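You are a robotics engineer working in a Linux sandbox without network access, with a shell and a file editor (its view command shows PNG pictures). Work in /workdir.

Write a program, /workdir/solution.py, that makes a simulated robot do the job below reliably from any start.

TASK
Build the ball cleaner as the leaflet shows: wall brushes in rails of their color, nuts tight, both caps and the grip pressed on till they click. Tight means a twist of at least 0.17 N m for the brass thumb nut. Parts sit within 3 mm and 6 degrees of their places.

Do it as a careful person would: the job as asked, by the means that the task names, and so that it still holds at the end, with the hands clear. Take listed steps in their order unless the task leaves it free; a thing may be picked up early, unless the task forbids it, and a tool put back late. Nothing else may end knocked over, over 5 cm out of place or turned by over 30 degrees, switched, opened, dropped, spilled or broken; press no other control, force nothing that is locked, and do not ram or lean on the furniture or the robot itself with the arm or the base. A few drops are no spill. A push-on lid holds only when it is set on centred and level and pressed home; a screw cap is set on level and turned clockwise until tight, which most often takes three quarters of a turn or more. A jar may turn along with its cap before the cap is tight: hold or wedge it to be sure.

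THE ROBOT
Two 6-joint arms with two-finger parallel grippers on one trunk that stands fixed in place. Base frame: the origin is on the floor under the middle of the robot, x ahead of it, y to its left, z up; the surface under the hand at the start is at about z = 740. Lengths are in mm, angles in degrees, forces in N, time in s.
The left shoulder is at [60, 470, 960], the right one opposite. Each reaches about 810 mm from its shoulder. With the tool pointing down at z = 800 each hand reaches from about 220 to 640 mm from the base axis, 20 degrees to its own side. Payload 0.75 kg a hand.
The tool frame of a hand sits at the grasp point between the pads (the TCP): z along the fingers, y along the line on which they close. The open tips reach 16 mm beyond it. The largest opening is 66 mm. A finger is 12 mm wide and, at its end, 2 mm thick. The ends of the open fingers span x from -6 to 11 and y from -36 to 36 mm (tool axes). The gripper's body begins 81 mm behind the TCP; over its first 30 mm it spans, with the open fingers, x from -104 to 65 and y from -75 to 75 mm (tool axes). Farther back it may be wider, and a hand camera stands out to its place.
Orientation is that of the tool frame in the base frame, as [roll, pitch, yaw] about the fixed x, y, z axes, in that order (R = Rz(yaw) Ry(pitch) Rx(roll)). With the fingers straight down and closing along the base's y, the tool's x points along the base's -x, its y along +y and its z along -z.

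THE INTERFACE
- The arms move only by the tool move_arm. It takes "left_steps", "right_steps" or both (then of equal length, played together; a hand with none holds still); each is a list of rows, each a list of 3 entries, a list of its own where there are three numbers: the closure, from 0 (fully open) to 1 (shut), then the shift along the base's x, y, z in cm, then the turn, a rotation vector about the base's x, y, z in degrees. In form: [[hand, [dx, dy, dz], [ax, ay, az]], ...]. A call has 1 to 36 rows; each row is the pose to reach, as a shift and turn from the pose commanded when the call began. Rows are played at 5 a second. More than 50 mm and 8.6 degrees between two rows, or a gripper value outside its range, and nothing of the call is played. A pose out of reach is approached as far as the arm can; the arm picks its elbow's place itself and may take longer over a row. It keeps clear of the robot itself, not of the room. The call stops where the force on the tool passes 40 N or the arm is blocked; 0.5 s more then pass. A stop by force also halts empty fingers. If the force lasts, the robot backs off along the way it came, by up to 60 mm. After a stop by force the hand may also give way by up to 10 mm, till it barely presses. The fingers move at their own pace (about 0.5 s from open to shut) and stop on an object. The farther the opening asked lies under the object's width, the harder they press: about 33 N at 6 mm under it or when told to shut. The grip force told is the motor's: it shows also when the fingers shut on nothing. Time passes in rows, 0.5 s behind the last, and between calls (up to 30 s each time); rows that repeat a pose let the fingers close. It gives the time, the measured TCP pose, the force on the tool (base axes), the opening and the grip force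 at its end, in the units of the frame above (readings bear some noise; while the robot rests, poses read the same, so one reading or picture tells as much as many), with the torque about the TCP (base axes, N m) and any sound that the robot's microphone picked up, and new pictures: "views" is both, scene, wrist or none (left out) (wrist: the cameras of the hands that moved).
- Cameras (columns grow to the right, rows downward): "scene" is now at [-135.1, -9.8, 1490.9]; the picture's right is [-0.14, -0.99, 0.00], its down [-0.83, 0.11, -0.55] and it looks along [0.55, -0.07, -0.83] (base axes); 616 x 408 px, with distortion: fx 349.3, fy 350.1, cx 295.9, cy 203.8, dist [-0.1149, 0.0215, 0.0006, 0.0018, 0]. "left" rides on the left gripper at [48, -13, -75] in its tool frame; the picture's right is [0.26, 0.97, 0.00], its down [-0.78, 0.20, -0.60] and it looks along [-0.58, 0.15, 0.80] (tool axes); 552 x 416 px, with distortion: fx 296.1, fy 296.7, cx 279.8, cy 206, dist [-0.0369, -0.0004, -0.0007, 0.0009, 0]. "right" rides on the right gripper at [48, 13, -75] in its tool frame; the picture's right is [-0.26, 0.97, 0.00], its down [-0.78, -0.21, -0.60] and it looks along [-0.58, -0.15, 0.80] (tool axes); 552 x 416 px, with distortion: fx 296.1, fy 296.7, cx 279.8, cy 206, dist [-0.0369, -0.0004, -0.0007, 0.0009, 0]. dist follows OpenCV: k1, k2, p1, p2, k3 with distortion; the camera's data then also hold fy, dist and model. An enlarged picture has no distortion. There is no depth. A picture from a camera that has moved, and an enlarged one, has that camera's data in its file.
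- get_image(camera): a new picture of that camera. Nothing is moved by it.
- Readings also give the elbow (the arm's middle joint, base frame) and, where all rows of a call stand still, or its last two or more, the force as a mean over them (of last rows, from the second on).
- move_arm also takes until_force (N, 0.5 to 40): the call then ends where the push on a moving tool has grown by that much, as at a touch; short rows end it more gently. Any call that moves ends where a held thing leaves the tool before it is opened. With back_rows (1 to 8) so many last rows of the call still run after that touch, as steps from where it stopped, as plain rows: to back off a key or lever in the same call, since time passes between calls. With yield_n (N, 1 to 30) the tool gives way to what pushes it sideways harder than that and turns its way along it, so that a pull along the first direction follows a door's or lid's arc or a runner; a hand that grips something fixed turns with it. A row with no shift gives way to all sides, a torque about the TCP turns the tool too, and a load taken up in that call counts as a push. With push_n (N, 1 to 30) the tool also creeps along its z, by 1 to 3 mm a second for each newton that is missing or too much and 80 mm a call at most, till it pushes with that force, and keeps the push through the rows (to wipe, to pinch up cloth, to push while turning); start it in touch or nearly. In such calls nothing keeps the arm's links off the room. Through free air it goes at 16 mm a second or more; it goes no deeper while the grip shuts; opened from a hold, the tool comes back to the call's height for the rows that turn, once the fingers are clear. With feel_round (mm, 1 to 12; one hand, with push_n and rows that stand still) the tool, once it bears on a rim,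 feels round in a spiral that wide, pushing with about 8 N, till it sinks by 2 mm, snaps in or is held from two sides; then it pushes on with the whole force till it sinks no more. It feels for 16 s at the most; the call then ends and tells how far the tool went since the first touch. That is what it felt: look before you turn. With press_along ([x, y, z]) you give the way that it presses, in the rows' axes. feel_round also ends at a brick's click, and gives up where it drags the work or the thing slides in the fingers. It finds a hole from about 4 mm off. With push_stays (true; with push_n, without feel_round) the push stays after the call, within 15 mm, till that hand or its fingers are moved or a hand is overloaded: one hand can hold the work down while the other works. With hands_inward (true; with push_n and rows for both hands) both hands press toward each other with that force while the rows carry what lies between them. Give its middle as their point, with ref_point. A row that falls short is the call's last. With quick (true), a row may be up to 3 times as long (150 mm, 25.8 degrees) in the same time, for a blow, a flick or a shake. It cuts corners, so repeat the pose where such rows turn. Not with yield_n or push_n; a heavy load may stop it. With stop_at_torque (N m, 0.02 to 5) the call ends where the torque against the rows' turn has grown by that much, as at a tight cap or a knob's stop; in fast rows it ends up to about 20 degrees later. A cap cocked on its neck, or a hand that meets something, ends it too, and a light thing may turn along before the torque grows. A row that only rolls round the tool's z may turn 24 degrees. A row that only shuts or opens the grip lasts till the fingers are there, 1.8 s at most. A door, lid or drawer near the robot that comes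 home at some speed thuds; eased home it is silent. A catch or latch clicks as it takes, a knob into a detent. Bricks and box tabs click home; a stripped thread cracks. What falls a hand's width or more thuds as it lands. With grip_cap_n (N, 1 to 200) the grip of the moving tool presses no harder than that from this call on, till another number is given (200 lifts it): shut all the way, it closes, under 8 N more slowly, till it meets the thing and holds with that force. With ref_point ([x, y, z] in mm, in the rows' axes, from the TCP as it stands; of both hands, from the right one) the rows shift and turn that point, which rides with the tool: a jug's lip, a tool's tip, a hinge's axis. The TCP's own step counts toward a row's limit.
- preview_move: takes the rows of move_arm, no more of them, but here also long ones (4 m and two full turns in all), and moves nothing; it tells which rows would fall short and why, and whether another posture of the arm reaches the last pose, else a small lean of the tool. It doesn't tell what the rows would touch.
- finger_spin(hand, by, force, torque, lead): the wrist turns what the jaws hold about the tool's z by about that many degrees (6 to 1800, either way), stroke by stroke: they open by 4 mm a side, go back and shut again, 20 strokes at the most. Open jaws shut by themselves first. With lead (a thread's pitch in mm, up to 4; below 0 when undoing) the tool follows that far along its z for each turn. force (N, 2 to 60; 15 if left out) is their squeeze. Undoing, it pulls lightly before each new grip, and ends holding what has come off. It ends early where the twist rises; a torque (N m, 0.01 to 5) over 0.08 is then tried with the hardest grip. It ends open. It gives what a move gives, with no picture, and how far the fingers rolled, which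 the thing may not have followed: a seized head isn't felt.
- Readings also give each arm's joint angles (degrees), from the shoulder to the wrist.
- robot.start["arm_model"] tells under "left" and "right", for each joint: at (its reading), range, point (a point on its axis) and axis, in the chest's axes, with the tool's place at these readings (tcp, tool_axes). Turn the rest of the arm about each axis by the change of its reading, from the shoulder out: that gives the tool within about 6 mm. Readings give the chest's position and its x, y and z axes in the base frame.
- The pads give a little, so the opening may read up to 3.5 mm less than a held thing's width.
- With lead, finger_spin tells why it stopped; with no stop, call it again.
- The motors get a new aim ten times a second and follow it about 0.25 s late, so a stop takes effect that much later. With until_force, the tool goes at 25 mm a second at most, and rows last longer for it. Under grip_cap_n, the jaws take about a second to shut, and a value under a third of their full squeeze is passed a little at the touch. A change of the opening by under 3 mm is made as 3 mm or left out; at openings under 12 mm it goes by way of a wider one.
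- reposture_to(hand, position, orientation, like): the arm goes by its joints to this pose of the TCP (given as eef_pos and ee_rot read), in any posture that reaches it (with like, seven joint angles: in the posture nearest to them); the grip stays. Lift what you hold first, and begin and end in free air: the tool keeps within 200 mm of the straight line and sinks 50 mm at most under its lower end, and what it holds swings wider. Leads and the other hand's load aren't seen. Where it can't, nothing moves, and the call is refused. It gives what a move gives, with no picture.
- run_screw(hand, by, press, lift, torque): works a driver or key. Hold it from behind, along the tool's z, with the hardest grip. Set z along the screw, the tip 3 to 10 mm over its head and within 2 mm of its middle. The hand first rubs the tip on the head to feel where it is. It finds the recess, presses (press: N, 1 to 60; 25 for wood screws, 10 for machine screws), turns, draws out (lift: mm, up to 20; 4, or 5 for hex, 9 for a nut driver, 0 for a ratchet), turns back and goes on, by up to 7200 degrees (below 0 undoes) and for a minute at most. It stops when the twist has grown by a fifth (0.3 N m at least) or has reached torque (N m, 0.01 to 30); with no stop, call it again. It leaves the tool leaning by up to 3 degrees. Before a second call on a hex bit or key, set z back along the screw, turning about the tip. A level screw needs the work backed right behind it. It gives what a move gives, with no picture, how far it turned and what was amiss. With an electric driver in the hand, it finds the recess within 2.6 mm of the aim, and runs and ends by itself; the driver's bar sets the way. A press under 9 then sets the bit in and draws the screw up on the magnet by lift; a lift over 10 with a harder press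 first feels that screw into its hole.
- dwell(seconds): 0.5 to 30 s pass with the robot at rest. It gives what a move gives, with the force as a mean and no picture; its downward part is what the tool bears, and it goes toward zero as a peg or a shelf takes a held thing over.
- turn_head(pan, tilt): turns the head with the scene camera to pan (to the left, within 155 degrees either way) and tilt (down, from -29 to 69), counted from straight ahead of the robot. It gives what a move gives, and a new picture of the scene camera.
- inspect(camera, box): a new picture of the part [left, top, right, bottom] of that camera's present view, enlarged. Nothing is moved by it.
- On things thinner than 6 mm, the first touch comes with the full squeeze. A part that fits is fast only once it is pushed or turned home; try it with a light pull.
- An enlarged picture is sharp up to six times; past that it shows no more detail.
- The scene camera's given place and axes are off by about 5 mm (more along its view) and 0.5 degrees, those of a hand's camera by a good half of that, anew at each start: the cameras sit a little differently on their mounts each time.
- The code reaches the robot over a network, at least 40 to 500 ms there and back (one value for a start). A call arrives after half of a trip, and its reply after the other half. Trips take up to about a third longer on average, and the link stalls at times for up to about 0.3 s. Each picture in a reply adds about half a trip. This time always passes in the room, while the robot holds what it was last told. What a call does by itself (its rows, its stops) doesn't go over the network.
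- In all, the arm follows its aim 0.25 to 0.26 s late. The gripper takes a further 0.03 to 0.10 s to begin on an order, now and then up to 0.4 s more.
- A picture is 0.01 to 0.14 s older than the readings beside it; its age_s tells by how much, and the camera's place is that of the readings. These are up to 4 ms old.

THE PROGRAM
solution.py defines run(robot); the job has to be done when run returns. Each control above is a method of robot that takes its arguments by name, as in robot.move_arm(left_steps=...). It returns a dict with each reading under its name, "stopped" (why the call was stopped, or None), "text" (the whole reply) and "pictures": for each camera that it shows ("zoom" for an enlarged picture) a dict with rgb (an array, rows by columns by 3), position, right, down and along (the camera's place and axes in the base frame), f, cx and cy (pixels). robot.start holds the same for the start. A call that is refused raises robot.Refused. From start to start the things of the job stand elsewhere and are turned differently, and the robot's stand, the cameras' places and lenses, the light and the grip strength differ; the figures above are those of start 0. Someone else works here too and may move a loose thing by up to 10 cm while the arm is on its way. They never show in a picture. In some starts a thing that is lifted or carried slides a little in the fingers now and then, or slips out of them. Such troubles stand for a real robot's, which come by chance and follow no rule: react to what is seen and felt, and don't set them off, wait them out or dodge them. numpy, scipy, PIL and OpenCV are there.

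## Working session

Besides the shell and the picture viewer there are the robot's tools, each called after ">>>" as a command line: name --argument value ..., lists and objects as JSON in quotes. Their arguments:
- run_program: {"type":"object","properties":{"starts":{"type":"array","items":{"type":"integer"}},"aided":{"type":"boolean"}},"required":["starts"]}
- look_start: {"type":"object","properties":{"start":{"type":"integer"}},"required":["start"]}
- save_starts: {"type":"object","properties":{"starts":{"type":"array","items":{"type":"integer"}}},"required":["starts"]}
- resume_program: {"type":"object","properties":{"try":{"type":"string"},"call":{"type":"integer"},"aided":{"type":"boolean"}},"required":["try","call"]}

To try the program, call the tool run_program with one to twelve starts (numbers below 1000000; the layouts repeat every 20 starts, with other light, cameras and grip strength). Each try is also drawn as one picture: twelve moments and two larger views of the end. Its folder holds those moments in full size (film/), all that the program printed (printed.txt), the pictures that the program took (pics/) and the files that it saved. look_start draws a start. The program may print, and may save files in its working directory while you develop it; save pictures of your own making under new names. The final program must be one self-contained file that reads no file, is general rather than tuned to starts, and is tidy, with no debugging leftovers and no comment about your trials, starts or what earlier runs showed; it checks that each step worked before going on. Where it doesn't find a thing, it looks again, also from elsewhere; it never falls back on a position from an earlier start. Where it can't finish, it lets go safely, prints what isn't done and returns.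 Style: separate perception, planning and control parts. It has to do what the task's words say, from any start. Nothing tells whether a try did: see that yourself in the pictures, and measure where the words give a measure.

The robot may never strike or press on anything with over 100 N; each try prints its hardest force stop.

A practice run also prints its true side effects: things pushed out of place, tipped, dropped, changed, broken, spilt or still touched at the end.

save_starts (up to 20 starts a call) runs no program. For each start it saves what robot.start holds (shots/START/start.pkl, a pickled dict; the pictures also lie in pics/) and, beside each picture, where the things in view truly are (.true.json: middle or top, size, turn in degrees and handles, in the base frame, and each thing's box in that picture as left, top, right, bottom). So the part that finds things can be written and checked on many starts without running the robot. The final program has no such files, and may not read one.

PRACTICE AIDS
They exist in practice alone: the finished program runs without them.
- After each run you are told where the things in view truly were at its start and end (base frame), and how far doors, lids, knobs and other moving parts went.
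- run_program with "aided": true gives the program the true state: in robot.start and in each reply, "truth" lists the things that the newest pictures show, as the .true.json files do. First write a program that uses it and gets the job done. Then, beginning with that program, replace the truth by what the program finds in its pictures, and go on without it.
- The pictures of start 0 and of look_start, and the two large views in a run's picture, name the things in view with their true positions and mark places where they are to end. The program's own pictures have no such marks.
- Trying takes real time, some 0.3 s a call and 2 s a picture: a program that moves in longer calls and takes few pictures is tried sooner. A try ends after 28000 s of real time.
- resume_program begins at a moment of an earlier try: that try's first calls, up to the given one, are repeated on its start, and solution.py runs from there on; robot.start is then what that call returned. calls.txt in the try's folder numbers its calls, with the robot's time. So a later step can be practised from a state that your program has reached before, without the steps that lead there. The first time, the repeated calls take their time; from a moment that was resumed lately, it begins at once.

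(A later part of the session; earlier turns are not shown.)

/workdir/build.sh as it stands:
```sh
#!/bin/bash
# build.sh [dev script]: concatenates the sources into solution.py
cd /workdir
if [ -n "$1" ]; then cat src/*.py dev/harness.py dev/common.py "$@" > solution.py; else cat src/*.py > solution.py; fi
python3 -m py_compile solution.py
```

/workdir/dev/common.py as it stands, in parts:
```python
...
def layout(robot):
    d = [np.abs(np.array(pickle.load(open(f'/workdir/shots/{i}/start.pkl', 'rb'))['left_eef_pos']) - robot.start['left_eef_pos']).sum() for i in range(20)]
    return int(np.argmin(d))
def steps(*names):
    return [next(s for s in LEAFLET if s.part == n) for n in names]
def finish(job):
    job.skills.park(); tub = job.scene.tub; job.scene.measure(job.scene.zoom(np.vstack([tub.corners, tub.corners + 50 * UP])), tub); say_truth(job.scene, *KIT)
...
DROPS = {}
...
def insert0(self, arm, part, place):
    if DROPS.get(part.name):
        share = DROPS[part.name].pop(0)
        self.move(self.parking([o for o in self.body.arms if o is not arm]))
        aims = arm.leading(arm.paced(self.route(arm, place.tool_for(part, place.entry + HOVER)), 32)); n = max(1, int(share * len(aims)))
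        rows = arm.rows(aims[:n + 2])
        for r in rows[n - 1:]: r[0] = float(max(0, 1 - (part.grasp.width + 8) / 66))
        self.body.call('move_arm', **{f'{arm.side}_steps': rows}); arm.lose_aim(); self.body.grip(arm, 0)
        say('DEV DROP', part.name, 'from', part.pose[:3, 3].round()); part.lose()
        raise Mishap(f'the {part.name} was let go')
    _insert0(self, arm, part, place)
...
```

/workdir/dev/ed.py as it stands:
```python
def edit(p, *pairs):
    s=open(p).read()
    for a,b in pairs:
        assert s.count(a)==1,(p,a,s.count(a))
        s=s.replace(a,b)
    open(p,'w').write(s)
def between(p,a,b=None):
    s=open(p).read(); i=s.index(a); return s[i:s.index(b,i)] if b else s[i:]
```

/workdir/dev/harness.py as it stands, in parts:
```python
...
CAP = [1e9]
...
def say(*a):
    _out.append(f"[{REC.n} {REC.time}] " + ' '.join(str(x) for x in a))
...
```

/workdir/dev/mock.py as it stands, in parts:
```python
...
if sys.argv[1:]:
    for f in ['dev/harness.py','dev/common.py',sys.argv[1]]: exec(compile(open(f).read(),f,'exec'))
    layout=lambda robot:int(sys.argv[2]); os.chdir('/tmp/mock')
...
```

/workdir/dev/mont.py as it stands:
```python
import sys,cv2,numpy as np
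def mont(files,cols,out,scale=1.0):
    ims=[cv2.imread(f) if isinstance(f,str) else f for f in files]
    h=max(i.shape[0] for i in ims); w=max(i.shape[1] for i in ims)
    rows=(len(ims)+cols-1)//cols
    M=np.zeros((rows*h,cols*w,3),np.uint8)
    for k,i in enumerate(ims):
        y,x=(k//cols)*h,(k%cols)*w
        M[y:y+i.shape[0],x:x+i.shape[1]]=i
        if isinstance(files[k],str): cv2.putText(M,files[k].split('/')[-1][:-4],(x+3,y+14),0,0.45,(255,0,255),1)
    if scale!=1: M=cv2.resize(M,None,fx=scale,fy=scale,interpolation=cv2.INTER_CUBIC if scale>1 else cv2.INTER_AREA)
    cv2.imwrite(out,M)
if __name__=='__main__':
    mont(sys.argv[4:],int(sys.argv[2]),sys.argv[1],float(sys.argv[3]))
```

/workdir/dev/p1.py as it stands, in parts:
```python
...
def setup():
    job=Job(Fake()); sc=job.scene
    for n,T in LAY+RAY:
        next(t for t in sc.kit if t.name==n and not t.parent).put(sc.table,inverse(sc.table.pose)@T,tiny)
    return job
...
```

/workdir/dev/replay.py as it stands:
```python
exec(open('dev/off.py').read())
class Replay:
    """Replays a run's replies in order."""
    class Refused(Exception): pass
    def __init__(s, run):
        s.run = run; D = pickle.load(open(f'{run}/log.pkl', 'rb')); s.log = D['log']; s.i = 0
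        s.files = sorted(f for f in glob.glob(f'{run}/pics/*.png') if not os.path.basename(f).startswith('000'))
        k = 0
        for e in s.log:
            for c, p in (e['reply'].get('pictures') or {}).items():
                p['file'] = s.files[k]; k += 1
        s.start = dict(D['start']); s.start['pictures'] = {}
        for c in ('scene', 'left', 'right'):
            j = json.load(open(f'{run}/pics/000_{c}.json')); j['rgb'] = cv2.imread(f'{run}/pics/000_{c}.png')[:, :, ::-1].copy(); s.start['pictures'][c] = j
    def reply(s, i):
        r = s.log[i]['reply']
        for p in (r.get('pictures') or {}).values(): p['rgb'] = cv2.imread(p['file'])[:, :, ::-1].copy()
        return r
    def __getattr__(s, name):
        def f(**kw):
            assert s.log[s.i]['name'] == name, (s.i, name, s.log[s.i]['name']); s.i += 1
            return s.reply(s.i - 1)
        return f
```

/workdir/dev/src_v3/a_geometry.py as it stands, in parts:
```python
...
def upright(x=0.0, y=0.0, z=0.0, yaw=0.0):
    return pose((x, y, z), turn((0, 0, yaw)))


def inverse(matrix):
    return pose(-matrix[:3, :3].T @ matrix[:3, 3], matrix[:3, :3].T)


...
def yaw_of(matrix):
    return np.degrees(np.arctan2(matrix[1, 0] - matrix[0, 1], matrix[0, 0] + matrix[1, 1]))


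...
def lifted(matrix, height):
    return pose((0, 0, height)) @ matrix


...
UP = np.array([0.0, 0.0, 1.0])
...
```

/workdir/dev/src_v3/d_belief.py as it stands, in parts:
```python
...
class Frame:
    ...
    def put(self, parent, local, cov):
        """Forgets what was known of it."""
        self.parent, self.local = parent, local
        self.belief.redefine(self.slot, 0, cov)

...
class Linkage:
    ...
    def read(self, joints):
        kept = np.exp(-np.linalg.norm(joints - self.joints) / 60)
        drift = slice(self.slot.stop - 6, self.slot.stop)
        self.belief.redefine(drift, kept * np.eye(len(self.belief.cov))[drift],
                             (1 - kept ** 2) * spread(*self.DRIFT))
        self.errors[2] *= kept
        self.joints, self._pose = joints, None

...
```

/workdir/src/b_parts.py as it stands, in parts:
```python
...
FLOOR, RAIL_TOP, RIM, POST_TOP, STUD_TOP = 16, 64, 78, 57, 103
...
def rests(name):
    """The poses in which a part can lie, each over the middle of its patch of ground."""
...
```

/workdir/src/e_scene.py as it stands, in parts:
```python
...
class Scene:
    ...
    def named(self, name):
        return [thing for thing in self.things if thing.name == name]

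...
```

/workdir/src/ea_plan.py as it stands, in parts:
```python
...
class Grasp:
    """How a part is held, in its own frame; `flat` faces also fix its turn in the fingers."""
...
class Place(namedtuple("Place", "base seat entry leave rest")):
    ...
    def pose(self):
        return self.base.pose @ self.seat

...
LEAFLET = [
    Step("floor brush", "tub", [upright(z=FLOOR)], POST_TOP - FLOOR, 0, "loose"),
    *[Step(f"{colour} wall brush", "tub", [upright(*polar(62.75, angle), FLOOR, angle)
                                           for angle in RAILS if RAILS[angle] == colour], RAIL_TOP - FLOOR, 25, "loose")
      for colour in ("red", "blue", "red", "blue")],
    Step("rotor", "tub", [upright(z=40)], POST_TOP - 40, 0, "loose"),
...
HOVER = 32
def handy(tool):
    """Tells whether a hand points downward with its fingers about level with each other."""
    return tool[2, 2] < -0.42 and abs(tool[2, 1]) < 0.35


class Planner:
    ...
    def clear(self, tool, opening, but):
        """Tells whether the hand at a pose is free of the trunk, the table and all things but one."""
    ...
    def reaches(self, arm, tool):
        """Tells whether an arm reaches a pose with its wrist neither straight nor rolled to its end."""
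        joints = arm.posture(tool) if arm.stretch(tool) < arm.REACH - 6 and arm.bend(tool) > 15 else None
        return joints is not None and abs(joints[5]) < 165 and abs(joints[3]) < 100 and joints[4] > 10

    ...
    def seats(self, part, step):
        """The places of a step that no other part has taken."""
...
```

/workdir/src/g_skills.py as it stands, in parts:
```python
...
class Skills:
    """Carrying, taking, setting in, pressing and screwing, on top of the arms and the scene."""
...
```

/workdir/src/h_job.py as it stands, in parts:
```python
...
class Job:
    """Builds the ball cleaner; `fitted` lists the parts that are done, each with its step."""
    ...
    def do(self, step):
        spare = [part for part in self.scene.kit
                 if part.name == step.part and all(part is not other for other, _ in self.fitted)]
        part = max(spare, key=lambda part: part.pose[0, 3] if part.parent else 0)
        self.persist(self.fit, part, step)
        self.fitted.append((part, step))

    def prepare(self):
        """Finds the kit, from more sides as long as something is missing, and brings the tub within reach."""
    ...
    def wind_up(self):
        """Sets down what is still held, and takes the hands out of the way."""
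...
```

```bash
cd /workdir; cat dev/s9.py | head -40; sed -n 885,897p runs/021_start11/say.txt | cut -c1-300
```

```text
exec(open('dev/replay.py').read())
src=open('dev/harness.py').read(); exec(src[src.index('def truth_pose'):src.index('def dev_run')])
class Still(Replay):
    def inspect(s, camera, box):
        c=[i for i in range(2,8) if s.log[i]['name']=='inspect']
        return s.reply(min(c,key=lambda i:np.abs(np.array(s.log[i]['args']['box'])-box).sum()))
_accept=Scene.accept
def accept(self,thing,sightings):
    r=_accept(self,thing,sightings); top=sorted(sightings,key=lambda s:-s.score)
    other=[s.score for s in top if np.linalg.norm((s.ground-top[0].ground)[:3,3])>15]
    OUT.append(f"{thing.name[:9]} {top[0].score if top else 0:.2f}/{other[0] if other else 0:.2f}{'' if r else ' MISS'}"); return r
Scene.accept=accept
for run_ in sys.argv[1:]:
    OUT=[]; rb=Still(run_); job=Job(rb); sc=job.scene; t0=time.time()
    job.body.call('move_arm'); sc.turn_head(0,46); sc.survey()
    k=int(run_.split('start')[1])%20; tr=json.load(open(glob.glob(f'shots/{k}/pics/*scene.true.json')[0])); tr=tr if isinstance(tr,list) else tr.get('things',tr)
    errs=[]
    for t in tr:
        n,T=truth_pose(t)
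        if n and sc.named(n):
            b=min(sc.named(n),key=lambda o:np.linalg.norm((o.pose-T)[:2,3])); errs.append((np.linalg.norm((b.pose-T)[:2,3]),abs(wrap(yaw_of(inverse(T)@b.pose),b.period)) if b.period else 0,n))
    print(run_,f'{time.time()-t0:.0f}s missing',[t.name for t in sc.missing],'worst',[f'{e[2]} {e[0]:.0f}mm {e[1]:.0f}d' for e in (max(errs),max(errs,key=lambda e:e[1]))]); print('   ',', '.join(OUT),flush=True)
[565 933.1]    >> move_arm stopped in row 3 (right hand): the held thing left the tool; the commanded pose is now the measured one || stopped in row 3 (right hand): the held thing left the tool; the commanded pose is now the measured one
[565 933.1] move r by [-175.9  218.2  120.4] off [ 176.7 -218.3  -47.2] Fz 0.4 w 0.0
[565 933.1] MISHAP the crank slipped out of the fingers
[566 937.0] move r by [-131.4 -268.3  101.7] off [ 2.3 -1.3  1.5] Fz 1.4 w 0.0
[568 938.2]   fit scene tub+ share 0.65 n 234 twist [-1.6 -0.8  2.3  0.   0.   0. ] 0.1s 
[569 938.2]   fit scene board+ share 0.81 n 470 twist [ 0.2  0.4 -1.   0.  -0.1  0.2] 0.1s 
[569 938.2]   fit scene grip share 0.83 n 104 twist [-3.3  2.2 -3.8  0.  -0.1  0. ] 0.0s 
[569 938.2]   fit scene shaft cap share 0.87 n 59 twist [-3.1  1.3 -3.6 -0.  -0.1  0. ] 0.0s 
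[570 938.2]   fit scene board share 0.62 n 307 twist [ 0.   0.6 -1.  -0.2 -0.1  0.1] 0.1s 
[570 938.2] SURVEY 1s missing ['crank'] board [ 566. -287.  739.] -178; board [549. 314. 739.] 1; tub [294. -34. 740.] 5; grip [ 470. -401.  747.] -178; shaft cap [ 525. -226.  748.] -178
[574 938.2]   SIGHT crank -0.03 [ 490. -274.  747.] y-15 t90 | -0.03 [ 489. -274.  748.] y-15 t90 | -0.19 [ 467. -268.  747.] y-16 t90 | -0.25 [ 484. -275.  747.] y-27 t0
[574 938.2]   HUNT crank [ 471. -252.] False [ 471.4 -251.7  851.2] tilt 14 10s
[574 938.2]     TRUE {'name': 'crank arm', 'centre': [491.0, -275.0, 759.0], 'size': [83.0, 24.0, 36.0], 'yaw': -107.0, 'tilt': 90, 'foot_top_z': [746.0, 773.0]}
```

```bash
cd /workdir; grep -H "MISHAP\|HALT" runs/01[6-9]_*/say.txt runs/02*/say.txt | grep -v "let go" | cut -c1-140 | awk '{print}' | head -90; (timeout 500 python3 dev/s9.py runs/021_start0 runs/021_start5 runs/021_start11 2>&1 | tail -8)
```

```text
runs/016_start0/say.txt:[5 23.6] MISHAP move_arm was refused: row 1 steps farther than a row can; nothing moved
runs/017_start0/say.txt:[149 299.9] MISHAP the fingers missed the nut
runs/017_start0/say.txt:[170 330.1] MISHAP the tub is not where it was
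runs/017_start0/say.txt:[171 333.0] MISHAP a move was stopped: stopped in row 4 (right hand): the force on the tool passed its limit at 40 N
runs/017_start0/say.txt:[172 334.8] MISHAP a move was stopped: stopped in row 5 (right hand): the force on the tool passed its limit at 40 N
runs/017_start0/say.txt:[173 336.5] MISHAP a move was stopped: stopped in row 5 (right hand): the force on the tool passed its limit at 40 N
runs/017_start0/say.txt:[173 336.5] HALT a move was stopped: stopped in row 5 (right hand): the force on the tool passed its limit at 40 N (
runs/017_start0/say.txt:[174 338.9] MISHAP a move was stopped: stopped in row 8 (right hand): the force on the tool passed its limit at 40 N
runs/017_start0/say.txt:[175 341.0] MISHAP a move was stopped: stopped in row 6 (right hand): the force on the tool passed its limit at 47 N
runs/017_start0/say.txt:[176 343.1] MISHAP a move was stopped: stopped in row 6 (right hand): the force on the tool passed its limit at 47 N
runs/017_start0/say.txt:[189 361.0] MISHAP the tub is not where it was
runs/017_start0/say.txt:[195 368.6] MISHAP the tub is not in sight
runs/017_start0/say.txt:[198 373.5] MISHAP the tub is not in sight
runs/017_start0/say.txt:[201 379.1] MISHAP the tub is not in sight
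runs/017_start0/say.txt:[204 384.5] MISHAP the tub is not in sight
runs/017_start0/say.txt:[204 384.5] HALT the tub is not in sight
runs/017_start0/say.txt:[213 406.6] MISHAP the lid is not in sight
runs/017_start0/say.txt:[216 407.9] MISHAP the lid is not in sight
runs/017_start0/say.txt:[219 413.5] MISHAP the lid is not in sight
runs/017_start0/say.txt:[222 419.0] MISHAP the lid is not in sight
runs/017_start0/say.txt:[225 424.7] MISHAP the lid is not in sight
runs/017_start0/say.txt:[225 424.7] HALT the lid is not in sight
runs/017_start0/say.txt:[228 432.1] MISHAP the nut is not where it was
runs/017_start0/say.txt:[231 434.6] MISHAP the nut is not where it was
runs/017_start0/say.txt:[234 437.1] MISHAP the nut is not where it was
runs/017_start0/say.txt:[234 437.1] MISHAP the tub is not in sight
runs/017_start0/say.txt:[238 442.7] MISHAP the tub is not in sight
runs/017_start0/say.txt:[241 448.3] MISHAP the tub is not in sight
runs/017_start0/say.txt:[244 453.8] MISHAP the tub is not in sight
runs/017_start0/say.txt:[247 459.5] MISHAP the tub is not in sight
runs/017_start0/say.txt:[247 459.5] HALT the tub is not in sight
runs/017_start0/say.txt:[250 466.7] MISHAP the nut is not where it was
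runs/017_start0/say.txt:[253 469.1] MISHAP the nut is not where it was
runs/017_start0/say.txt:[256 471.6] MISHAP the nut is not where it was
runs/017_start1/say.txt:[143 287.4] MISHAP the fingers missed the nut
runs/017_start1/say.txt:[167 319.7] MISHAP the tub is not where it was
runs/017_start1/say.txt:[168 322.4] MISHAP a move was stopped: stopped in row 4 (right hand): the force on the tool passed its limit at 40 N
runs/017_start1/say.txt:[169 324.2] MISHAP a move was stopped: stopped in row 6 (right hand): the force on the tool passed its limit at 40 N
runs/017_start1/say.txt:[170 325.8] MISHAP a move was stopped: stopped in row 5 (right hand): the force on the tool passed its limit at 40 N
runs/017_start1/say.txt:[170 325.8] HALT a move was stopped: stopped in row 5 (right hand): the force on the tool passed its limit at 40 N (
runs/017_start1/say.txt:[171 328.1] MISHAP a move was stopped: stopped in row 8 (right hand): the force on the tool passed its limit at 40 N
runs/017_start1/say.txt:[172 330.1] MISHAP a move was stopped: stopped in row 6 (right hand): the force on the tool passed its limit at 58 N
runs/017_start1/say.txt:[173 332.2] MISHAP a move was stopped: stopped in row 7 (right hand): the force on the tool passed its limit at 58 N
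runs/017_start1/say.txt:[184 347.1] MISHAP the tub is not where it was
runs/017_start1/say.txt:[190 354.5] MISHAP the tub is not in sight
runs/017_start1/say.txt:[193 358.8] MISHAP the tub is not in sight
runs/017_start1/say.txt:[196 364.0] MISHAP the tub is not in sight
runs/017_start1/say.txt:[199 369.2] MISHAP the tub is not in sight
runs/017_start1/say.txt:[199 369.2] HALT the tub is not in sight
runs/017_start1/say.txt:[209 391.8] MISHAP the lid is not in sight
runs/017_start1/say.txt:[212 393.1] MISHAP the lid is not in sight
runs/017_start1/say.txt:[215 398.1] MISHAP the lid is not in sight
runs/017_start1/say.txt:[218 403.5] MISHAP the lid is not in sight
runs/017_start1/say.txt:[221 408.8] MISHAP the lid is not in sight
runs/017_start1/say.txt:[221 408.8] HALT the lid is not in sight
runs/017_start1/say.txt:[224 415.8] MISHAP the nut is not where it was
runs/017_start1/say.txt:[227 418.6] MISHAP the nut is not where it was
runs/017_start1/say.txt:[230 421.4] MISHAP the nut is not where it was
runs/017_start1/say.txt:[230 421.4] MISHAP the tub is not in sight
runs/017_start1/say.txt:[234 426.7] MISHAP the tub is not in sight
runs/017_start1/say.txt:[237 431.9] MISHAP the tub is not in sight
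runs/017_start1/say.txt:[240 437.3] MISHAP the tub is not in sight
runs/017_start1/say.txt:[243 442.6] MISHAP the tub is not in sight
runs/017_start1/say.txt:[243 442.6] HALT the tub is not in sight
runs/017_start1/say.txt:[246 449.4] MISHAP the nut is not where it was
runs/017_start1/say.txt:[249 452.4] MISHAP the nut is not where it was
runs/017_start1/say.txt:[252 455.2] MISHAP the nut is not where it was
runs/017_start11/say.txt:[283 415.0] MISHAP the grip does not go in
runs/017_start11/say.txt:[309 448.8] MISHAP the grip is not where it was
runs/017_start11/say.txt:[348 493.4] HALT no hand can bring the grip to its place
runs/017_start11/say.txt:[410 575.3] MISHAP the shaft cap does not go in
runs/017_start2/say.txt:[144 254.9] MISHAP the fingers missed the nut
runs/017_start2/say.txt:[164 283.8] MISHAP the fingers missed the nut
runs/017_start2/say.txt:[185 314.0] MISHAP the fingers missed the nut
runs/017_start2/say.txt:[195 320.1] HALT no hand can reach the nut
runs/017_start2/say.txt:[259 443.3] MISHAP the fingers missed the nut
runs/017_start2/say.txt:[285 478.6] MISHAP the fingers missed the nut
runs/017_start2/say.txt:[306 508.1] MISHAP the fingers missed the nut
runs/017_start2/say.txt:[331 539.5] MISHAP the fingers missed the nut
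runs/017_start2/say.txt:[351 568.3] MISHAP the fingers missed the nut
runs/017_start2/say.txt:[351 568.3] HALT the fingers missed the nut
runs/017_start3/say.txt:[154 273.6] MISHAP the fingers missed the nut
runs/017_start3/say.txt:[177 308.9] MISHAP the fingers missed the nut
runs/017_start3/say.txt:[202 345.8] MISHAP the fingers missed the nut
runs/017_start3/say.txt:[225 380.3] MISHAP the fingers missed the nut
runs/017_start3/say.txt:[245 412.7] MISHAP the fingers missed the nut
runs/017_start3/say.txt:[245 412.7] HALT the fingers missed the nut
runs/017_start3/say.txt:[290 469.7] MISHAP the nut does not go in
runs/017_start3/say.txt:[331 519.3] MISHAP the nut does not go in
runs/017_start3/say.txt:[371 567.9] MISHAP the nut does not go in
runs/021_start0 24s missing [] worst ['bushing 11mm 0d', 'blue wall brush 9mm 3d']
    board 1.31/1.29, board 1.34/1.04, tub 1.35/0.00, lid 1.25/-0.57, seal ring 1.21/-0.55, floor bru 1.14/0.00, rotor 1.24/-0.62, red wall  1.32/1.18, blue wall 1.21/1.21, red wall  1.18/0.95, blue wall 1.21/-0.29, port cap 1.43/0.00, crank 1.22/-0.16, grip 1.30/0.00, bushing 1.47/0.00, nut 1.39/1.38, nut 1.38/1.27, nut 1.27/0.00, shaft cap 1.45/-0.14
runs/021_start5 24s missing [] worst ['seal ring 5mm 0d', 'blue wall brush 4mm 3d']
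    board 1.25/1.25, board 1.27/0.97, tub 1.32/0.00, lid 1.23/-0.47, seal ring 1.19/0.00, floor bru 1.14/0.00, rotor 1.22/-0.69, red wall  1.32/1.17, blue wall 1.22/1.19, red wall  1.18/0.91, blue wall 1.19/0.84, port cap 1.43/0.00, crank 1.14/-0.17, grip 1.29/0.00, bushing 1.45/0.00, nut 1.37/1.34, nut 1.34/1.29, nut 1.29/0.00, shaft cap 1.45/-0.51
runs/021_start11 25s missing [] worst ['lid 6mm 0d', 'blue wall brush 3mm 3d']
    board 1.27/1.27, board 1.26/1.01, tub 1.28/0.00, lid 1.24/-0.65, seal ring 1.20/-0.77, floor bru 1.21/0.00, rotor 1.21/-0.71, red wall  1.33/1.11, blue wall 1.22/1.15, red wall  1.12/-0.11, blue wall 1.16/-0.29, port cap 1.41/0.00, crank 1.19/-0.20, grip 1.31/0.00, bushing 1.46/0.00, nut 1.37/1.36, nut 1.36/1.29, nut 1.29/0.00, shaft cap 1.42/-0.46
```

```bash
cd /workdir; grep -H "slipped" runs/*/say.txt | cut -c1-120; echo; grep -H "MISHAP\|HALT" runs/02*/say.txt | cut -c1-140 | head -30; grep -n -B14 "crank slipped" runs/021_start11/say.txt | cut -c1-190 | head -40
```

```text
runs/011_start2/say.txt:[104 162.3] MISHAP the seal ring slipped out of the fingers
runs/015_start5/say.txt:[189 312.1] MISHAP the nut slipped out of the fingers
runs/015_start5/say.txt:[356 491.1] MISHAP the nut slipped out of the fingers
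runs/015_start9/say.txt:[79 130.0] MISHAP the lid slipped out of the fingers
runs/020_start14/say.txt:[196 291.4] MISHAP the seal ring slipped out of the fingers
runs/021_start11/say.txt:[545 898.9] MISHAP the crank slipped out of the fingers
runs/021_start11/say.txt:[565 933.1] MISHAP the crank slipped out of the fingers
runs/021_start2/say.txt:[44 92.6] MISHAP the floor brush slipped out of the fingers

runs/020_start10/say.txt:[591 1013.2] MISHAP the nut does not get tight
runs/020_start10/say.txt:[665 1196.4] MISHAP the nut does not get tight
runs/020_start11/say.txt:[580 982.9] MISHAP the nut does not get tight
runs/020_start11/say.txt:[659 1175.2] MISHAP the nut does not get tight
runs/020_start12/say.txt:[575 1022.8] MISHAP the nut does not get tight
runs/020_start12/say.txt:[655 1220.5] MISHAP the nut does not get tight
runs/020_start13/say.txt:[544 884.4] MISHAP the nut does not get tight
runs/020_start13/say.txt:[622 1078.7] MISHAP the nut does not get tight
runs/020_start13/say.txt:[701 1272.1] MISHAP the nut does not get tight
runs/020_start14/say.txt:[196 291.4] MISHAP the seal ring slipped out of the fingers
runs/020_start14/say.txt:[297 411.0] MISHAP the nut does not go in
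runs/020_start14/say.txt:[620 994.1] MISHAP the nut does not get tight
runs/020_start14/say.txt:[713 1189.7] MISHAP the nut does not get tight
runs/020_start15/say.txt:[594 986.9] MISHAP the nut does not get tight
runs/020_start15/say.txt:[673 1174.3] MISHAP the nut does not get tight
runs/020_start16/say.txt:[566 1037.2] MISHAP the nut does not get tight
runs/020_start16/say.txt:[639 1233.3] MISHAP the nut does not get tight
runs/020_start17/say.txt:[518 901.3] MISHAP the nut does not get tight
runs/020_start17/say.txt:[596 1103.4] MISHAP the nut does not get tight
runs/020_start18/say.txt:[547 1114.7] MISHAP the nut does not get tight
runs/020_start19/say.txt:[295 453.9] MISHAP the nut does not go in
runs/020_start19/say.txt:[588 1047.1] MISHAP the nut does not get tight
runs/020_start19/say.txt:[668 1246.2] MISHAP the nut does not get tight
runs/020_start8/say.txt:[529 932.3] MISHAP the nut does not get tight
runs/020_start8/say.txt:[604 1120.7] MISHAP the nut does not get tight
runs/020_start9/say.txt:[556 933.4] MISHAP the nut does not get tight
runs/020_start9/say.txt:[636 1120.7] MISHAP the nut does not get tight
runs/021_start11/say.txt:[545 898.9] MISHAP the crank slipped out of the fingers
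runs/021_start11/say.txt:[565 933.1] MISHAP the crank slipped out of the fingers
runs/021_start11/say.txt:[645 1079.3] HALT no hand can bring the crank to its place
845-[536 883.3] ===== APPROACH crank right [  0. -16.   9.] yaw -90 lean 0 tilt 0 w 22.5 at [ 461. -253.  747.]
846-[537 889.3] move r by [ 120.1  267.  -154.8] off [-2.2  0.4 -4.6] Fz 2.1 w 41.0
847-[537 889.3] move l by [ 46.  572.7  97.1] off [2.  0.2 3.5] Fz 1.4 w 37.7
848-[538 889.3]   fit right board+ share 0.66 n 351 twist [ 0.  -1.7  0.4  0.2  0.2  1.1] 0.1s 
849-[538 889.3]   fit right crank share 0.67 n 196 twist [ 0.2  0.   0.  -0.  -0.  -0.4] 0.1s 
850-[539 891.2] move r by [  1.8  -0.3 -20.5] off [1.1 0.1 1.2] Fz 2.2 w 41.0
851-[540 891.2]   fit right board+ share 0.65 n 345 twist [-0.6 -0.2  1.2 -0.1  0.3 -0.1] 0.1s 
852-[540 891.2]   fit right crank share 0.70 n 194 twist [ 0.3  0.1  0.1 -0.   0.  -0.5] 0.1s 
853-[541 893.2] move r by [ -0.6   0.2 -26.5] off [ 1.  -0.9  0.6] Fz 2.5 w 41.0
854-[542 894.2] move r by [-1.1  0.8 -0.7] off [-0.8 -1.7 -0.6] Fz 1.7 w 41.0
855-[543 895.3] move r by [0.8 1.7 0.6] off [ 1.1 -0.3  0.9] Fz -3.5 w 41.0
856-[544 896.8] grip right 0 -> 21.4 32.5 [ 6.2  2.6 -0.2]
857-[545 898.9]    >> move_arm stopped in row 4 (right hand): the held thing left the tool; the commanded pose is now the measured one || stopped in row 4 (right hand): the held thing left t
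858-[545 898.9] move r by [-0. -0. 28.] off [ 0.1  0.1 -0.1] Fz 0.2 w 0.0
859:[545 898.9] MISHAP the crank slipped out of the fingers
--
873-[556 922.0]   fit right board+ share 0.59 n 328 twist [ 1.  -2.9  0.9  0.1  0.2  0.7] 0.1s 
874-[556 922.0]   fit right crank share 0.74 n 175 twist [ 0.1 -0.3 -1.3 -0.8  0.  -1. ] 0.1s 
875-[557 924.0] move r by [  2.5   3.9 -20.8] off [ 1.7 -0.9  0.2] Fz 1.3 w 40.0
876-[558 925.0] move r by [-1.6  0.8 -0.2] off [ 0.9 -1.5  0.1] Fz -1.4 w 40.0
877-[559 926.1] move r by [-0.9  1.5 -0.1] off [ 0.  -0.3  0.3] Fz -3.1 w 40.0
878-[560 926.1]   fit right board+ share 0.66 n 344 twist [0.2 0.1 0.2 0.  0.1 0.1] 0.1s 
879-[560 926.1]   fit right crank share 0.70 n 192 twist [ 0.  -0.1 -0.2 -0.1  0.1 -0.2] 0.1s 
880-[561 928.0] move r by [ -0.3   0.1 -26.3] off [1.  0.  1.3] Fz 1.8 w 40.0
881-[562 929.5] grip right 0 -> 21.2 33.1 [5.3 0.9 3.7]
882-[563 931.0] move r by [ 0. -0. 28.] off [-1.  -0.3 -1.2] Fz -4.6 w 21.2
883-[564 931.0]   fit right crank share 0.65 n 163 twist [ 0.5  1.4  2.1  0.8 -1.  -1. ] 0.1s 
884-[564 931.0]   in hand [ 0.5  1.2  1.4  0.8 -1.  -0.9]
885-[565 933.1]    >> move_arm stopped in row 3 (right hand): the held thing left the tool; the commanded pose is now the measured one || stopped in row 3 (right hand): the held thing left t
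886-[565 933.1] move r by [-175.9  218.2  120.4] off [ 176.7 -218.3  -47.2] Fz 0.4 w 0.0
887:[565 933.1] MISHAP the crank slipped out of the fingers
```

```bash
cd /workdir; for f in 011_start2 015_start5 015_start9 020_start14 021_start2; do echo == $f; grep -B7 "slipped" runs/$f/say.txt | grep -v " fit " | cut -c1-150; done; cat dev/y1.py
```

```text
== 011_start2
[100 157.4] grip left 0 -> 8.3 22.2 [11.1  0.6  0.2]
[101 158.8] move l by [-0.  0. 28.] off [-1.8 -0.5 -4.4] Fz -4.0 w 8.0
[103 158.8]   in hand [-6.2  0.3 -2.   1.4  1.9 -2.7]
[104 162.3]    >> move_arm stopped in row 10 (left hand): the held thing left the tool; the commanded pose is now the measured one || stopped in row 1
[104 162.3] move l by [-295.5 -414.5   82.4] off [261.4 266.1  36.3] Fz -0.6 w 0.0
[104 162.3] MISHAP the seal ring slipped out of the fingers
== 015_start5
[186 309.0] move r by [ 0.6 -0.1 -7. ] off [-0.5 -1.1  4.6] Fz -4.6 w 22.2 C
[186 309.0]   LOWERED nut [ 1.1 -0.4 13.8 -0.3  0.2  0. ] F [-2.2 -3.9 -4.6]
[187 310.2] move r by [1.1 0.6 6. ] off [ 0.4  0.4 -1.7] Fz -19.0 w 22.4
[189 312.1]    >> move_arm stopped in row 3 (right hand): the held thing left the tool; the commanded pose is now the measured one || stopped in row 3
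[189 312.1] move r by [ 0.9 -3.4  5.4] off [ 7.   4.4 16. ] Fz 0.2 w 0.0
[189 312.1] MISHAP the nut slipped out of the fingers
--
[353 487.4]   LOWERED nut [-1.6  0.7 16.5 -0.2  0.6 -0.1] F [-0.6 -2.5 -4.9]
[354 488.4] move r by [-1.8  0.8  2.5] off [1.3 0.4 0.9] Fz -17.9 w 22.2
[354 488.4]   before lower [-1.3 -0.7 19.9 -0.3  0.  -0.4] aside [ 0.1 -0.8]
[355 489.6] move r by [-1.3 -0.4 -7. ] off [ 0.4 -0.9  3.9] Fz -4.2 w 22.2 C
[355 489.6]   LOWERED nut [-0.1  0.2 16.8 -0.2  0.3 -0.3] F [ 1.2 -1.5 -4.2]
[356 491.1]    >> move_arm stopped in row 3 (right hand): the held thing left the tool; the commanded pose is now the measured one || stopped in row 3
[356 491.1] move r by [-0.   0.2  6. ] off [ 5.6  4.7 14.8] Fz 1.2 w 0.0
[356 491.1] MISHAP the nut slipped out of the fingers
== 015_start9
[75 125.9] grip right 0 -> 50.3 33.0 [-6.4 -1.8  3. ]
[76 127.3] move r by [ 0.  0. 28.] off [-3.8 -0.9 -7.7] Fz -4.7 w 50.3
[78 127.3]   in hand [ 0.4  0.2 -1.  -0.1  0.1 -0.1]
[79 130.0]    >> move_arm stopped in row 5 (right hand): the held thing left the tool; the commanded pose is now the measured one || stopped in row 5 
[79 130.0] move r by [-306.9  300.7   80.9] off [ 296.5 -275.4    1.8] Fz 0.6 w 0.0
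[79 130.0] MISHAP the lid slipped out of the fingers
== 020_start14
[192 287.3] grip left 0 -> 8.4 21.5 [ 8.8 -1.  -0.4]
[193 288.7] move l by [-0.  0. 28.] off [-0.2  0.1 -2.4] Fz -4.1 w 8.1
[195 288.7]   in hand [-4.4  0.2 -1.5  1.5  0.7 -3.5]
[196 291.4]    >> move_arm stopped in row 5 (left hand): the held thing left the tool; the commanded pose is now the measured one || stopped in row 5 
[196 291.4] move l by [-326.8 -411.6   88.3] off [325.6 402.   22. ] Fz -0.9 w 0.0
[196 291.4] MISHAP the seal ring slipped out of the fingers
== 021_start2
[40 87.6] move l by [  1.5  -0.8 -23.6] off [-0.1 -0.6 -0.8] Fz 2.0 w 41.0
[42 89.2] move l by [  0.1   0.3 -15.9] off [ 0.  -0.9  0.2] Fz 1.9 w 41.0
[43 90.6] grip left 0 -> 20.8 21.9 [ 4.4 -0.9  6.3]
[44 92.6]    >> move_arm stopped in row 4 (left hand): the held thing left the tool; the commanded pose is now the measured one || stopped in row 4 (l
[44 92.6] move l by [ 0. -0. 28.] off [-0.9 -0.2 -2.8] Fz 0.3 w 0.0
[44 92.6] MISHAP the floor brush slipped out of the fingers
K = [0]; N = [0]
_prove = Skills.prove
def prove(self, arm):
    r = _prove(self, arm); N[0] += r
    if r and (K[0], N[0]) in ((0, 1), (1, 1), (0, 2), (2, 2)):
        say('  TORQUE TEST')
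        cap = {(0, 1): 14, (1, 1): 200, (0, 2): 200, (2, 2): 22}[K[0], N[0]]
        for i in range(12):
            rep = self.body.call('move_arm', **{f'{arm.side}_steps': arm.rows([arm.aim + np.eye(6)[5] * (0.3 if i < 8 else 2)] * 3)}, grip_cap_n=cap); arm.aim = arm.aim + np.eye(6)[5] * (0.3 if i < 8 else 2)
            say('   more', 'T', arm.torque, 'J7', arm.joints[5].round(2), 'aim', arm.aim[5].round(2), 'sq', arm.squeeze, rep.get('heard'))
        self.scene.hand_shot(arm); say_truth(self.scene, 'nut', 'tub')
    return r
Skills.prove = prove
def main(robot):
    k = K[0] = layout(robot); job = Job(robot); say('layout', k); CAP[0] = 580
    job.prepare()
    A = ['seal ring', 'lid', 'nut', 'nut', 'port cap', 'nut']; B = ['floor brush', 'rotor', 'seal ring', 'lid', 'bushing', 'crank', 'grip', 'shaft cap']
    todo = A if k < 4 else B if k < 8 else {8: ['red wall brush', 'blue wall brush'] * 2 + ['rotor'], 9: ['seal ring', 'lid', 'nut', 'nut', 'nut'],
        10: ['floor brush', 'seal ring', 'lid', 'port cap', 'bushing'], 11: ['floor brush', 'rotor', 'crank', 'grip', 'shaft cap']}[k]
    DROPS.update({8: {'red wall brush': [0.3], 'blue wall brush': [0.45], 'rotor': [0.4]}, 9: {'nut': [0.25, 0.4, 0.5]},
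        10: {'floor brush': [0.4], 'seal ring': [0.3], 'lid': [0.35], 'port cap': [0.3], 'bushing': [0.4]}, 11: {'rotor': [0.3], 'crank': [0.3], 'grip': [0.35], 'shaft cap': [0.3]}}.get(k, {}))
    if k == 9: Skills.screw = lambda *a: True
    for step in steps(*todo):
        try: job.do(step)
        except Halt as h:
            say('GIVEN UP', h); job.wind_up()
    if 4 <= k < 8: job.check()
    finish(job)
TRIES = 5
```

```bash
cd /workdir; python3 - <<'EOF'
exec(open('dev/ed.py').read())
edit('dev/common.py', ('n = max(1, int(share * len(aims)))','n = share'))
EOF
cat > dev/y3.py <<'EOF'
def main(robot):
    k = layout(robot); job = Job(robot); say('layout', k); CAP[0] = 900
    rng = np.random.default_rng(int(abs(robot.start['left_force'][0] * 1000 + robot.start['right_force'][1] * 100)) + k)
    job.prepare()
    todo = [['red wall brush', 'blue wall brush'] * 2, ['floor brush', 'rotor', 'crank', 'grip', 'shaft cap'], ['seal ring', 'lid', 'nut', 'nut', 'nut', 'port cap', 'bushing']][k % 3]
    Skills.screw = lambda *a: True
    for step in steps(*todo):
        if step.part not in ('floor brush', 'seal ring'): DROPS[step.part] = [int(rng.integers(1, 9))]
        t0 = robot.time
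        try:
            job.do(step); print('OK', step.part, round(robot.time - t0))
        except Halt as h:
            say('GIVEN UP', h); print('GIVEN UP', step.part, h); job.wind_up()
    finish(job)
TRIES = 6
EOF
./build.sh dev/y3.py; timeout 500 python3 dev/mock.py dev/y3.py 0 | tail -12;  timeout 500 python3 dev/mock.py dev/y3.py 1 | tail -12; timeout 500 python3 dev/mock.py dev/y3.py 2 | tail -16
```

```text
Trouble: no hand can bring the red wall brush to its place.
Trouble: no hand can bring the red wall brush to its place.
Trouble: no hand can bring the red wall brush to its place.
GIVEN UP red wall brush no hand can bring the red wall brush to its place
Trouble: the blue wall brush was let go.
Trouble: no hand can bring the blue wall brush to its place.
Trouble: no hand can bring the blue wall brush to its place.
Trouble: no hand can bring the blue wall brush to its place.
Trouble: no hand can bring the blue wall brush to its place.
Trouble: no hand can bring the blue wall brush to its place.
GIVEN UP blue wall brush no hand can bring the blue wall brush to its place
robot time 213 cpu 54
OK floor brush 34
Trouble: the rotor was let go.
OK rotor 72
Trouble: the crank was let go.
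OK crank 77
Trouble: the grip was let go.
OK grip 66
Trouble: the shaft cap was let go.
OK shaft cap 86
robot time 371 cpu 7
OK seal ring 30
Trouble: the lid was let go.
OK lid 50
Trouble: the nut was let go.
OK nut 75
Trouble: the nut was let go.
OK nut 77
Trouble: the nut was let go.
OK nut 98
Trouble: the port cap was let go.
OK port cap 87
Trouble: the bushing was let go.
OK bushing 110
robot time 563 cpu 15
```

```bash
cd /workdir; cat dev/off.py; cat dev/p1.py | head -50; grep -n "DEV DROP\|TRUE\|GIVEN" runs/017_start8/say.txt | cut -c1-220 | awk '!s[$3 $4 $5 $6 $7 $8 $9 $10 $11]++' | head -20
```

```text
import glob,json,pickle,time,sys,os
for f in sorted(glob.glob('/workdir/src/*.py')): exec(compile(open(f).read(),f,'exec'))
np.set_printoptions(precision=2,suppress=True,linewidth=170)
def load(f):
    j=json.load(open(f[:-4]+'.json')); j['rgb']=cv2.imread(f)[:,:,::-1].copy(); return Picture(j)
def camcov(Tcb,st,sr):
    A=adjoint(inverse(Tcb)); return A@spread(st,st,st,sr,sr,sr)@A.T
def draw(pic,items,scale=2,box=None,gamma=0.8):
    im=(255*(pic.rgb[:,:,::-1]/255.)**gamma).astype(np.uint8)
    x0,y0,x1,y1=box or (0,0,*pic.size)
    im=cv2.resize(im[y0:y1,x0:x1],None,fx=scale,fy=scale,interpolation=cv2.INTER_CUBIC)
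    for members,T,bl,col in items:
        o=Outline(pic,members,T,bl,limit=3000)
        for u,v in pic.project(apply(T,o.points)):
            cv2.circle(im,(int(((u-x0+.5)*scale-.5)*4),int(((v-y0+.5)*scale-.5)*4)),4,col,-1,cv2.LINE_AA,2)
    return im
LAY=[('board',upright(570,300,740)),('floor brush',upright(605,362,749)),('seal ring',upright(605,362,761)),('rotor',upright(478,300,749,60)),('bushing',upright(472,405,749))]+[(('red','blue')[i%2]+' wall brush',upright(465+70*i,185,749)) for i in range(4)]
RAY=[('board',upright(570,-280,740)),('lid',upright(605,-342,761)),('crank',upright(465,-245.5,749)),('port cap',upright(472,-168,749)),('shaft cap',upright(530,-218,749)),('grip',upright(470,-390,749))]+[('nut',upright(545+65*i,-155,749)) for i in range(3)]
exec(open('dev/off.py').read())
class Fake: start=pickle.load(open('shots/0/start.pkl','rb'))
tiny=np.eye(6)*1e-4
def desc(arm,g): return f'{arm.side[0]}{round(180-tilt_of(g.tool))*(1 if g.tool[:3,2]@g.frame[:3,0]>=-1e-6 else -1)}'
def setup():
    job=Job(Fake()); sc=job.scene
    for n,T in LAY+RAY:
        next(t for t in sc.kit if t.name==n and not t.parent).put(sc.table,inverse(sc.table.pose)@T,tiny)
    return job
def bring(job,part,step,verbose=False):
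    P=job.planner; sc=job.scene; out=[]
    for i in range(4):
        t=time.time()
        try:
            arm,g=P.pick(part,step); a=arm.posture(part.pose@g.tool); part.grasp=g; pl=P.place(arm,part,P.seats(part,step))
        except Halt as e:
            gs=[g for g in GRASPS[part.name] if handy(part.pose@g.tool)]
            R=[any(P.reaches(a,part.pose@g.tool) and P.reaches(a,lifted(part.pose@g.tool,50)) for a in P.arms) for g in gs]; C=[P.clear(part.pose@g.tool,g.opening,part) for g in gs]
            return out+[f'FAIL({part.pose[0,3]:.0f},{part.pose[1,3]:.0f},h{len(gs)} R{sum(R)} C{sum(C)} RC{sum(np.array(R)&C)})']
        b=arm.posture(lifted(pl.pose@g.tool,pl.leave))
        if verbose: print(f'{part.name:16s} {desc(arm,g)} spot {np.round(g.frame[:3,3])} yaw {yaw_of(g.frame):.0f} J {a.round()} {b.round()} to {pl.pose[:3,3].round()} {yaw_of(pl.seat):.0f}  {time.time()-t:.1f}s')
        out.append(desc(arm,g)+(f'*{tilt_of(pl.seat):.0f}' if pl.base is sc.table else '')+(f'[{time.time()-t:.0f}s]' if time.time()-t>3 else ''))
        part.put(pl.base,pl.seat,tiny)
        if pl.base is not sc.table: assert P.seat_of(part,step); return out
    return out+['LOOP']
def trial(x,y,yaw,verbose=False,drops=0,only=''):
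    job=setup(); sc=job.scene; P=job.planner
    tub=sc.tub; out=[]; rng=np.random.default_rng(1)
    for far in ((520,10),(543,27),(620,-60),(335,-35)):
        tub.put(sc.table,upright(*far,0,0),tiny); out.append(desc(*P.hold(tub,TUB_BY_WALL if far[0]>400 else TUB_BY_POST)))
    tub.put(sc.table,upright(x,y,0,yaw),tiny)
    for step in LEAFLET:
        part=max([p for p in sc.named(step.part) if not p.rides_on(tub)],key=lambda p:p.pose[0,3])
        home=part.local.copy()
        for rest in rests(part.name) if drops and (not only or only in part.name) else ():
            res=[]
            while len(res)<drops:
                s=rng.uniform(0,0.7); spot=home[:2,3]*(1-s)+s*np.array([x,y])+rng.normal(0,35,2)
                part.put(None,home,tiny)
                T=upright(*spot,sc.support(spot[None],sc.named('board')).max(),rng.uniform(0,360))@rest
                pts=apply(T,part.model.points)
                if any(o.name!='board' and np.any(np.all((apply(inverse(o.pose),pts)>o.model.low-3)&(apply(inverse(o.pose),pts)<o.model.high+3),axis=1)) for o in sc.things): continue
                part.put(sc.table,inverse(sc.table.pose)@T,tiny); res.append(','.join(bring(job,part,step)))
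            print(f'{part.name:16s} rest {tilt_of(rest):.0f}:',' '.join(res),flush=True)
        part.put(sc.table,home,tiny)
        out+=bring(job,part,step,verbose)
        if part.name=='grip': out.append('('+desc(*P.hold(part,swivels(part)))+')')
        elif step.finish=='pressed': out.append('('+desc(*P.hold(part,pokes(part)))+')')
        elif step.finish=='screwed': out.append('('+desc(*P.hold(part,SPINS))+')')
    print(x,y,yaw,' '.join(out))
97:[49 102.3] DEV DROP red wall brush from [511. 119. 869.]
122:[58 107.8]     TRUE {'name': 'red wall brush', 'centre': [459.0, 186.0, 779.0], 'size': [40.0, 16.0, 60.0], 'yaw': -90.0, 'tilt': 0, 'foot_top_z': [749.0, 809.0]}
123:[58 107.8]     TRUE {'name': 'red wall brush', 'centre': [521.0, 99.0, 748.0], 'size': [40.0, 16.0, 60.0], 'yaw': -20.0, 'tilt': 90, 'foot_top_z': [740.0, 756.0]}
158:[82 156.3] GIVEN UP no hand can bring the red wall brush to its place
176:[95 180.3] DEV DROP blue wall brush from [481.  22. 864.]
199:[104 186.5]     TRUE {'name': 'blue wall brush', 'centre': [528.0, 186.0, 779.0], 'size': [40.0, 16.0, 60.0], 'yaw': -90.0, 'tilt': 0, 'foot_top_z': [749.0, 809.0]}
204:[108 186.5] GIVEN UP no hand can bring the blue wall brush to its place
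290:[165 291.6] DEV DROP rotor from [441. 136. 870.]
311:[174 296.7]     TRUE {'name': 'paddle rotor', 'centre': [531.0, 278.0, 776.0], 'size': [78.0, 68.0, 88.0], 'yaw': -47.0, 'tilt': 109, 'foot_top_z': [729.0, 822.0]}
```

```bash
cd /workdir; cat > dev/p4.py <<'EOF'
exec(open('dev/p1.py').read())
job=setup(); sc=job.scene; P=job.planner; tub=sc.tub; tub.put(sc.table,upright(290,-36,0,5),tiny)
sc.named('floor brush')[0].put(tub,upright(z=FLOOR),tiny)
for step in LEAFLET[1:3]:
    part=sc.named(step.part)[0]
    for place in P.seats(part,step):
        print('seat',round(yaw_of(place.seat)))
        for arm in P.arms:
          for yaw in (0,180):
            row=''
            for lean in range(-70,71,5):
                g=Grasp((-1,0,55),yaw,lean,40,True,0)
                tool=lifted(place.pose@g.tool,place.leave)
                r=P.reaches(arm,tool) and P.reaches(arm,lifted(tool,place.entry+HOVER-place.leave)); c=P.clear(tool,48,part)
                row+='#' if r and c else 'r' if c else 'c' if r else '.'
            print('  ',arm.side[0],f'{yaw:3d}',row[:14]+'|'+row[14]+'|'+row[15:])
part=sc.named('red wall brush')[0]
for rest in rests(part.name):
    T=upright(500,0,740)@rest; part.put(sc.table,inverse(sc.table.pose)@T,tiny); print('rest',(T[:3,:3]).round(1).tolist(),T[:3,3])
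    for spot in ((-1,0,55),(0,0,55),(-3.5,0,54),(3,0,54)):
      for yaw in (0,180):
        ok=[lean for lean in range(-180,181,5) if handy(T@Grasp(spot,yaw,lean,40,True,0).tool) and P.clear(T@Grasp(spot,yaw,lean,40,True,0).tool,58,part)]
        print('  ',spot,yaw,(min(ok),max(ok)) if ok else None)
EOF
python3 dev/p4.py
```

```text
seat 135
   l   0 ....cccccccccc|#|####rrrrrrrrr.
   l 180 .....rrrrrr###|#|#ccccccccc....
   r   0 .....ccccccccc|#|#############c
   r 180 ccccc#########|#|#cccccccc.....
seat -45
   l   0 rrrrrrrrrrrrrr|r|rr#########r..
   l 180 ...cccc#####rr|r|rrrrrrrrrrrrrr
   r   0 ##############|#|############cc
   r 180 ccccccc#######|#|##############
seat -135
   l   0 ..............|r|rr###########c
   l 180 ccccc#######rr|r|rr............
   r   0 ........cccccc|r|rrrrrrrrrrrrr.
   r 180 .....r########|#|##cccc........
seat 45
   l   0 ##############|#|#####rrrrrrr..
   l 180 .......rrr####|#|##############
   r   0 rrrrrrrrrrrrrr|#|#######rrrrr..
   r 180 .......####rrr|r|rrrrrrrrrrrrrr
rest [[0.0, 0.0, 1.0], [0.0, 1.0, -0.0], [-1.0, 0.0, 0.0]] [470.   0. 743.]
   (-1, 0, 55) 0 None
   (-1, 0, 55) 180 None
   (0, 0, 55) 0 None
   (0, 0, 55) 180 None
   (-3.5, 0, 54) 0 (50, 120)
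   (-3.5, 0, 54) 180 (-105, -40)
   (3, 0, 54) 0 None
   (3, 0, 54) 180 None
rest [[0.0, 0.0, -1.0], [0.0, 1.0, 0.0], [1.0, -0.0, 0.0]] [530.  -0. 753.]
   (-1, 0, 55) 0 (-135, -80)
   (-1, 0, 55) 180 (90, 145)
   (0, 0, 55) 0 (-135, -80)
   (0, 0, 55) 180 (90, 145)
   (-3.5, 0, 54) 0 (-135, -80)
   (-3.5, 0, 54) 180 (95, 140)
   (3, 0, 54) 0 (-135, -80)
   (3, 0, 54) 180 (90, 145)
```

```bash
cd /workdir; grep -n "APPROACH red wall\|APPROACH blue wall" runs/021_start0/say.txt | cut -c1-170; ls runs/021_start0/ | grep -v "^o_" ; ls runs/021_start0/o_0[5-9]*
```

```text
115:[61 128.2] ===== APPROACH red wall brush left [-1.  0. 55.] yaw 0 lean 18 tilt 18 w 40 at [601. 190. 749.]
148:[83 165.2] ===== APPROACH blue wall brush left [-1.  0. 55.] yaw 0 lean 34 tilt 34 w 40 at [671. 190. 749.]
182:[105 203.7] ===== APPROACH red wall brush left [-1.  0. 55.] yaw 0 lean 18 tilt 18 w 40 at [459. 188. 749.]
215:[125 235.0] ===== APPROACH blue wall brush left [-1.  0. 55.] yaw 0 lean 18 tilt 18 w 40 at [530. 190. 749.]
calls.txt
film
film.png
log.pkl
pics
printed.txt
say.txt
solution.py
runs/021_start0/o_061_left.jpg
runs/021_start0/o_063_left.jpg
runs/021_start0/o_065_left.jpg
runs/021_start0/o_070_left.jpg
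runs/021_start0/o_073_left.jpg
runs/021_start0/o_075_left.jpg
runs/021_start0/o_083_left.jpg
runs/021_start0/o_085_left.jpg
runs/021_start0/o_087_left.jpg
runs/021_start0/o_092_left.jpg
runs/021_start0/o_094_left.jpg
runs/021_start0/o_096_left.jpg
```

```bash
cd /workdir; ls runs/021_start0/pics | sed -n 1,200p | grep png | awk 'NR>26 && NR<40' | tr '\n' ' '; python3 dev/mont.py /tmp/m.jpg 2 0.6 runs/021_start0/o_063_left.jpg runs/021_start0/o_085_left.jpg runs/021_start0/o_087_left.jpg runs/021_start0/o_073_left.jpg
```

```text
107_left.png 112_left.png 115_left.png 117_left.png 127_left.png 129_left.png 132_left.png 136_left.png 138_left.png 141_left.png 149_left.png 152_left.png 154_left.png 
```

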